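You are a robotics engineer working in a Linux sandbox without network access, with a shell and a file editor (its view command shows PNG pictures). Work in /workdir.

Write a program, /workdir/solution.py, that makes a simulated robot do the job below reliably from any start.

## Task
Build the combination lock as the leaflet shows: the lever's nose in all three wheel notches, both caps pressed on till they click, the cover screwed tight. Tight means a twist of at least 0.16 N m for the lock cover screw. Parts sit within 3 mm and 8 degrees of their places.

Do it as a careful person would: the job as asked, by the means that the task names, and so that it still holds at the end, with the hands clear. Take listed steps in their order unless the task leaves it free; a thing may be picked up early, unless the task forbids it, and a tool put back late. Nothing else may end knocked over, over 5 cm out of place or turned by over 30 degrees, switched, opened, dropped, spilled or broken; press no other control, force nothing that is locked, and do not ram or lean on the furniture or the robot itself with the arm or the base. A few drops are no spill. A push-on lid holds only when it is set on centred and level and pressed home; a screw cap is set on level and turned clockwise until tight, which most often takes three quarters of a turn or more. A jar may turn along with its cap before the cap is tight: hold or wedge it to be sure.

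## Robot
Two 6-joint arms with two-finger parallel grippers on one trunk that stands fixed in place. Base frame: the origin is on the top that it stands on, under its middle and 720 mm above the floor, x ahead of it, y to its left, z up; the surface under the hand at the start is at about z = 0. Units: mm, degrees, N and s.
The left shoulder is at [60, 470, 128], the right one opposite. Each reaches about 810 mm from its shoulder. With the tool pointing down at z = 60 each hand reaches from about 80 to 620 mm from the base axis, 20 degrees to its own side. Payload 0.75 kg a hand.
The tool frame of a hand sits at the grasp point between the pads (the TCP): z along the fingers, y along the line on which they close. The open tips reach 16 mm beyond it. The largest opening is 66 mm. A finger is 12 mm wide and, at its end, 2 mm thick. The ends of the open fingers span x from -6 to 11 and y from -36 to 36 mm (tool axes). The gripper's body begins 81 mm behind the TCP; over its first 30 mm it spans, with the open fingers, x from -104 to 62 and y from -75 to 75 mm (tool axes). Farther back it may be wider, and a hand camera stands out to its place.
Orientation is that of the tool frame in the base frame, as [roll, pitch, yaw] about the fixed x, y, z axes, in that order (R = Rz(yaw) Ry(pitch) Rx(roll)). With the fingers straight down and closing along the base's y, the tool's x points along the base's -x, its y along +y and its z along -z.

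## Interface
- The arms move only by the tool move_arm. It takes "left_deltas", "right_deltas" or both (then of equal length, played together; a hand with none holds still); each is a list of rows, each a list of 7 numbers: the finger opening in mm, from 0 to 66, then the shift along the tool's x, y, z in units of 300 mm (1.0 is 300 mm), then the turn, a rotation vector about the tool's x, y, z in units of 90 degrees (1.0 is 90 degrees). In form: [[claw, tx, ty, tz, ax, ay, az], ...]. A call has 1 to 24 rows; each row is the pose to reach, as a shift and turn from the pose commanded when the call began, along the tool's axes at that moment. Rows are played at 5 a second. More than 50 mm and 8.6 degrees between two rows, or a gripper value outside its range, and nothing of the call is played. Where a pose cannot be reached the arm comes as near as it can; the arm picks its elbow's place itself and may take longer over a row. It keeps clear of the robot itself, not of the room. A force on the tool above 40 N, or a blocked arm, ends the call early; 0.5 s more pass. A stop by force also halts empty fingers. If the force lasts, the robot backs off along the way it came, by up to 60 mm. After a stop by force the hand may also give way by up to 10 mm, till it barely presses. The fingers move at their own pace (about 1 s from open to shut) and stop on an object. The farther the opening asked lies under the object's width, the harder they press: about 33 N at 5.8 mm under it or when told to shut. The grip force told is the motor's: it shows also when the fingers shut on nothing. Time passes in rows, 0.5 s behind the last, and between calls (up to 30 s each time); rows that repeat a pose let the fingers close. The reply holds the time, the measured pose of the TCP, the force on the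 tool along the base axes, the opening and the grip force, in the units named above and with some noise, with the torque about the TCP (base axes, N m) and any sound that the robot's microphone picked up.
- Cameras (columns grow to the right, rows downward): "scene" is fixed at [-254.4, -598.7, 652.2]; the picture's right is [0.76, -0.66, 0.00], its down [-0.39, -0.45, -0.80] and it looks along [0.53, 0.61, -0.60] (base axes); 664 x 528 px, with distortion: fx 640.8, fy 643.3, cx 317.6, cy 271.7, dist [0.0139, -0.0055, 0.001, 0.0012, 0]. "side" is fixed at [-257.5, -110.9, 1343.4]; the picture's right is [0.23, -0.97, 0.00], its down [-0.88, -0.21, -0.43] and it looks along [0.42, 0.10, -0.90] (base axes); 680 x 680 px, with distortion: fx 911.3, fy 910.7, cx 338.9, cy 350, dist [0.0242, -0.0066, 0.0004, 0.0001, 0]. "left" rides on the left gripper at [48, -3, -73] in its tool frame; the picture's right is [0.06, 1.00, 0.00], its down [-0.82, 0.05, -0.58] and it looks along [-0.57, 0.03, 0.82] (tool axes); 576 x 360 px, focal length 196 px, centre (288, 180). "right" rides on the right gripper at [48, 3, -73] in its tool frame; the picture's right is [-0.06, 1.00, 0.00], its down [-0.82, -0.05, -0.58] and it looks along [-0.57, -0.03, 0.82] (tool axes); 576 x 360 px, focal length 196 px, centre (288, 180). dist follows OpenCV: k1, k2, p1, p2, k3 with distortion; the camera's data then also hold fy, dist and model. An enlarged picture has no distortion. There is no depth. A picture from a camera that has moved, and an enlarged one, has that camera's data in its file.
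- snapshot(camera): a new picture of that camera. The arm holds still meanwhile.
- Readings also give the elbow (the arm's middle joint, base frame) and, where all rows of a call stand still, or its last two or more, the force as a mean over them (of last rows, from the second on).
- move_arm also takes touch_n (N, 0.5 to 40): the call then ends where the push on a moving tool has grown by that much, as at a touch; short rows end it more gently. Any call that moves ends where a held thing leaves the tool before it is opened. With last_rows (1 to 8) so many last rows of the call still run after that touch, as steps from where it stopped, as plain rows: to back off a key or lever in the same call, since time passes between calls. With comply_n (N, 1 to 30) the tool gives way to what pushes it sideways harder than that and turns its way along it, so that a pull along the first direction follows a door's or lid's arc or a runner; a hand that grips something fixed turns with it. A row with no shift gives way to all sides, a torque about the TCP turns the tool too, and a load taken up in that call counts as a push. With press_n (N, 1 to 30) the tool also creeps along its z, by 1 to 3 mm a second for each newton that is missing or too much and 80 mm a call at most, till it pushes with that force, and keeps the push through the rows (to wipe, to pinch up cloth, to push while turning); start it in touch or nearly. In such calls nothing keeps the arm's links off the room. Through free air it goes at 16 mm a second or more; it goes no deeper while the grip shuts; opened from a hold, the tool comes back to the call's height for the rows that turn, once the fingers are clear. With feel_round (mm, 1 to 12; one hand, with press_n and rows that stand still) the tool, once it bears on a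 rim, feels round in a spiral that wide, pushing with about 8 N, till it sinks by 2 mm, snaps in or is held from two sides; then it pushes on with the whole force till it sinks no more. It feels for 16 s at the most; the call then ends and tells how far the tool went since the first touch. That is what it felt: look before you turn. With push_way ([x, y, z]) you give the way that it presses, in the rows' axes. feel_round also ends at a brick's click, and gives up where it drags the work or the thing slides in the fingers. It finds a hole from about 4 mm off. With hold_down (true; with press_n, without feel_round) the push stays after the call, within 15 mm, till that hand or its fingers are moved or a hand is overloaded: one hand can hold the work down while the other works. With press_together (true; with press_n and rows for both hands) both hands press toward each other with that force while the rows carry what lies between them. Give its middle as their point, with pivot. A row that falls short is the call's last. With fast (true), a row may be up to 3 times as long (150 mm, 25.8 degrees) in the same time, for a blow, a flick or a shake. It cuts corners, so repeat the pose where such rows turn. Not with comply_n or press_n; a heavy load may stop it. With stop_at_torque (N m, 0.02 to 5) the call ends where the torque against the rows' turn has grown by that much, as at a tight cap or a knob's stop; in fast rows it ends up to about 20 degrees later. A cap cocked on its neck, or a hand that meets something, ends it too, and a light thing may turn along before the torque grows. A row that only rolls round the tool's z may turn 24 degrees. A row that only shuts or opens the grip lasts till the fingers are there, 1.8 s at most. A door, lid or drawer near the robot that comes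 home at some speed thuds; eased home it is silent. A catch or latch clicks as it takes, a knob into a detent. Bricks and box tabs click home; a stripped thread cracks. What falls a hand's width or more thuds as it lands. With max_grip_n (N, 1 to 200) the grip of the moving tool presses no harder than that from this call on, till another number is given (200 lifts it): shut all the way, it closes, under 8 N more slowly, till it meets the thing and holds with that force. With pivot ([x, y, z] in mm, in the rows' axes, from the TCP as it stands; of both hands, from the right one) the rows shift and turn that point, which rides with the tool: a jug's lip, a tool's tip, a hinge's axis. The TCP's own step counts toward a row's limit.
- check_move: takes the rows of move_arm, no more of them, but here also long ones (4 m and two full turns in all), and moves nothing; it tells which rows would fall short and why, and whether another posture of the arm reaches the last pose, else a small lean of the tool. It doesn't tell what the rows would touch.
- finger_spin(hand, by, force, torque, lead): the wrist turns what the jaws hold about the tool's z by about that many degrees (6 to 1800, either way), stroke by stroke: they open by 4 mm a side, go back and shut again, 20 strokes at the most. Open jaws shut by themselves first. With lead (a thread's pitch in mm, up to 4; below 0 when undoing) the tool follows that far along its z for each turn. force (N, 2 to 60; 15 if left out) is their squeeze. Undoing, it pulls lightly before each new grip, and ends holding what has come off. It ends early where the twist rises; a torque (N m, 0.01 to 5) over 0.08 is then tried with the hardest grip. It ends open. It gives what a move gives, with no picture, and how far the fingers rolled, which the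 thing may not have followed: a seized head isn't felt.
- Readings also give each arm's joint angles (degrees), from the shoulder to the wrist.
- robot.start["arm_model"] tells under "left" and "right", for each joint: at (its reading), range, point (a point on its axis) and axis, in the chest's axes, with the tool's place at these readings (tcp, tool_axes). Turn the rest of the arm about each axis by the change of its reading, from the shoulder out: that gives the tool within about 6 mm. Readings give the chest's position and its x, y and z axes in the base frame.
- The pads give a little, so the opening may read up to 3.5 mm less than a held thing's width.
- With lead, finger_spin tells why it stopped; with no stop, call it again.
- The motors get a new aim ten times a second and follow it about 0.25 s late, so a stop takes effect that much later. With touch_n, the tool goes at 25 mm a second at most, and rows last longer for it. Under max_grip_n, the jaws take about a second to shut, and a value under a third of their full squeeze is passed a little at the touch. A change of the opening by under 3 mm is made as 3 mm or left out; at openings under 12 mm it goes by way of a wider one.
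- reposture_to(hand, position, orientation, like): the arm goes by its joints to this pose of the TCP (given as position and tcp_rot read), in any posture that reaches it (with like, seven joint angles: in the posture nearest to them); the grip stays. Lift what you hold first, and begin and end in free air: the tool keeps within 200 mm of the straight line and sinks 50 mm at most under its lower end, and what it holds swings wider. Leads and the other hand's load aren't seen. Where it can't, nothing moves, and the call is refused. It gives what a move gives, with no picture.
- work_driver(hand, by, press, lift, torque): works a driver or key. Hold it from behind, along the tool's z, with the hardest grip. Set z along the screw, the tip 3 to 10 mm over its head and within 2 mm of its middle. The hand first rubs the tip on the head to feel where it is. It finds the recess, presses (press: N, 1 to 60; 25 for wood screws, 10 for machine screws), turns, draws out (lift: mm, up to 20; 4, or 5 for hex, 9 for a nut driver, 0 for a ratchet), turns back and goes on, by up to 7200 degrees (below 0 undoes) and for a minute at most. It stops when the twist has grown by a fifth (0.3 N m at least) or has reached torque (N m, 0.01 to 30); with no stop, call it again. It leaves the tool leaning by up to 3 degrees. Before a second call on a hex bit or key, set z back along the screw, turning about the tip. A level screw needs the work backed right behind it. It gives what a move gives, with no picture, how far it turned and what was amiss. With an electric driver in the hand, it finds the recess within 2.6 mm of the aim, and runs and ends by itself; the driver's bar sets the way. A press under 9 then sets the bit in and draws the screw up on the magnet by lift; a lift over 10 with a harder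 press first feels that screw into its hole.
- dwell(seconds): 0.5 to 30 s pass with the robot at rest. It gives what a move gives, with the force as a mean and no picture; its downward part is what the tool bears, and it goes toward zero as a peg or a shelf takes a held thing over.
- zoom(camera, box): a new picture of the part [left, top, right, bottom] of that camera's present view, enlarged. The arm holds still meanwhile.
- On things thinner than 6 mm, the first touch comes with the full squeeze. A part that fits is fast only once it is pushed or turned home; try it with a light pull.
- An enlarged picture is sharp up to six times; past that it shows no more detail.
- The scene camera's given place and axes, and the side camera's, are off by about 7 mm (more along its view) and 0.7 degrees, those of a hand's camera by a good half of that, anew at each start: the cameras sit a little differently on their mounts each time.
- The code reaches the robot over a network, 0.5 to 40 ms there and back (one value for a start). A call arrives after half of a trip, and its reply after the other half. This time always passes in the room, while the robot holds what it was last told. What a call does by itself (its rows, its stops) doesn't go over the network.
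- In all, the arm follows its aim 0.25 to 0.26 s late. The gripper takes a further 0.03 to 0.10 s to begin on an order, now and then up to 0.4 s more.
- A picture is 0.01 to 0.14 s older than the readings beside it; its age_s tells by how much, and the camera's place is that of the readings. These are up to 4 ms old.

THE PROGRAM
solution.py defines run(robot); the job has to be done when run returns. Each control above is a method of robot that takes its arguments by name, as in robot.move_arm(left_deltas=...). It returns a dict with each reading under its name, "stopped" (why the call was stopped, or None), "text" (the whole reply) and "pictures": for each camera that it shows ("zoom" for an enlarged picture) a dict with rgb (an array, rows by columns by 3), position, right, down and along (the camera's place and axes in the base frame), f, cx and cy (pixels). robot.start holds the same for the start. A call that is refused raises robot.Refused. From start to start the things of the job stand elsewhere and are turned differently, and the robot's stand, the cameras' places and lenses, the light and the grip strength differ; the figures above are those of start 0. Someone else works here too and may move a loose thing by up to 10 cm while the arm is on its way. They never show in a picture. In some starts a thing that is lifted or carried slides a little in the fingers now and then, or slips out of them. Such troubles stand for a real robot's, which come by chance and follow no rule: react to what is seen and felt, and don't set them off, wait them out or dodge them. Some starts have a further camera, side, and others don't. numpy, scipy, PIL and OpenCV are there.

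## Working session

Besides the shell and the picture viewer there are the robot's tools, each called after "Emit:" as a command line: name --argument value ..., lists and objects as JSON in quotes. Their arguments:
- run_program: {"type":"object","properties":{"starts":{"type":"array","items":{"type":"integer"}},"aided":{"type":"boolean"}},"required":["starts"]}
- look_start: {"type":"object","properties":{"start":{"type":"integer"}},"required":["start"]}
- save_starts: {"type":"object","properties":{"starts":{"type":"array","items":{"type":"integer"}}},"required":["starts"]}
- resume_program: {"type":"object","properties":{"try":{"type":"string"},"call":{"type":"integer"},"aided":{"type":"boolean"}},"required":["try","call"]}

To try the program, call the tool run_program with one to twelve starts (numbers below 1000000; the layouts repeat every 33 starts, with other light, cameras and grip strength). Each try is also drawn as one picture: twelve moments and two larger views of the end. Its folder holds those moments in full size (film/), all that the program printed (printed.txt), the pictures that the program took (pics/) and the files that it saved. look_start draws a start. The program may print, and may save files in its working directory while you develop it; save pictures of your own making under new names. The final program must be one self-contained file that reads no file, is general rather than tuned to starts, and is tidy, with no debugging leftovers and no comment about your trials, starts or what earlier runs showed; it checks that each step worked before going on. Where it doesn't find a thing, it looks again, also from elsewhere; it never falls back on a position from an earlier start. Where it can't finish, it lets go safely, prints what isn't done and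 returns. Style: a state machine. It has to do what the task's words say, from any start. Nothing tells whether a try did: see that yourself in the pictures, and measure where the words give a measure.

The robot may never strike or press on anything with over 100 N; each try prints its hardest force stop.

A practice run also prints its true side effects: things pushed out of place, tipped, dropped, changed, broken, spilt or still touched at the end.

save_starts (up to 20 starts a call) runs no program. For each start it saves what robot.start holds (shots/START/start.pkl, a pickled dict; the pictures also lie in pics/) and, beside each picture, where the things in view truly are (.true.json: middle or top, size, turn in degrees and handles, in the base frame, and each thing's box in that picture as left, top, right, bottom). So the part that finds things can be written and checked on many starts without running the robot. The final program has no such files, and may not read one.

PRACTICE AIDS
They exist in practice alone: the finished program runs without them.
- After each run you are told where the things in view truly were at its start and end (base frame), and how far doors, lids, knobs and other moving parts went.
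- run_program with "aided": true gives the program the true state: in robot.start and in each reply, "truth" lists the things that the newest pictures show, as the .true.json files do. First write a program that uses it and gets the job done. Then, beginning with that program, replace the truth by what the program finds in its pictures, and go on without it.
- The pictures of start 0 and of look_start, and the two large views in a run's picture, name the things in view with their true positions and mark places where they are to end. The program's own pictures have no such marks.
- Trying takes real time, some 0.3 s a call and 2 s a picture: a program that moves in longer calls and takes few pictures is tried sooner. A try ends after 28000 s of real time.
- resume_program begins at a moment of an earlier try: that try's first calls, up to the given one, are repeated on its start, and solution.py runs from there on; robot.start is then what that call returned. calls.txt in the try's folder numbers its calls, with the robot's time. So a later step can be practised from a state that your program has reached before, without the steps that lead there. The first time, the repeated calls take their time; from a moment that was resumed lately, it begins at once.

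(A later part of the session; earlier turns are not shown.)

View /tmp/m4.png

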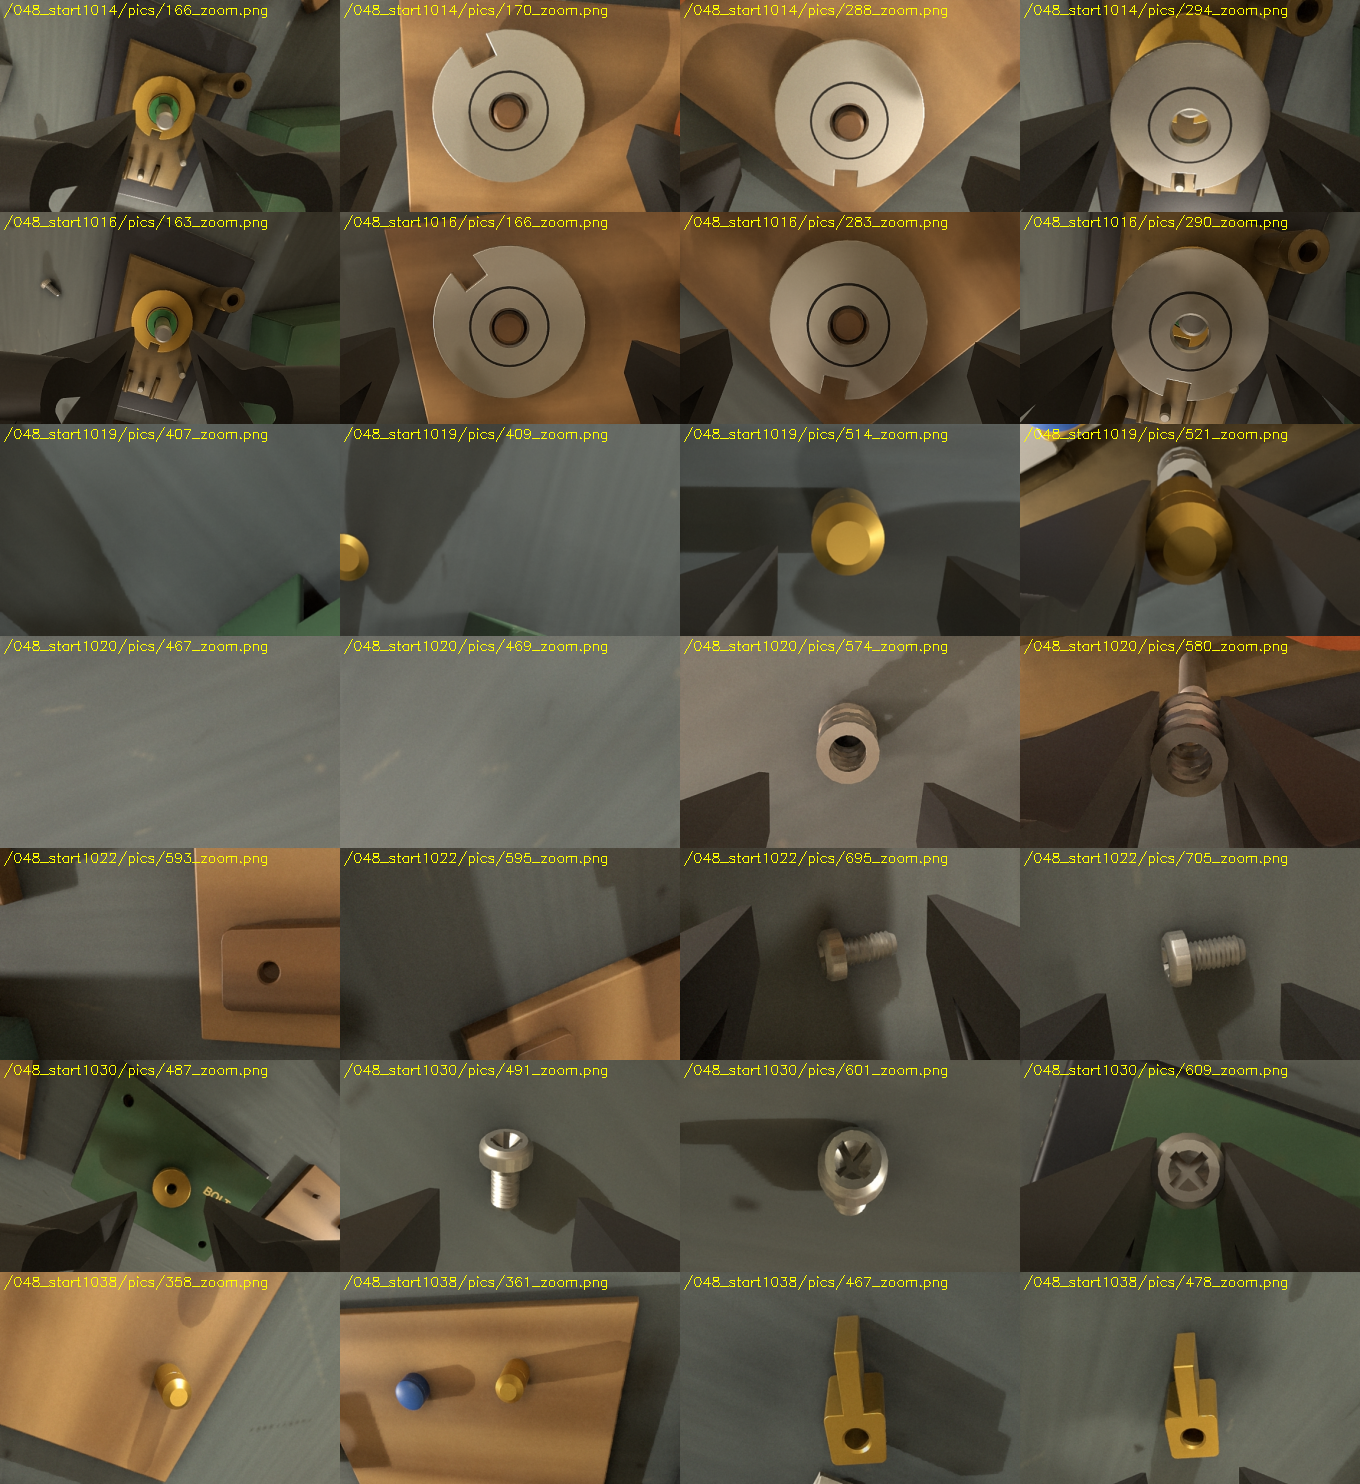

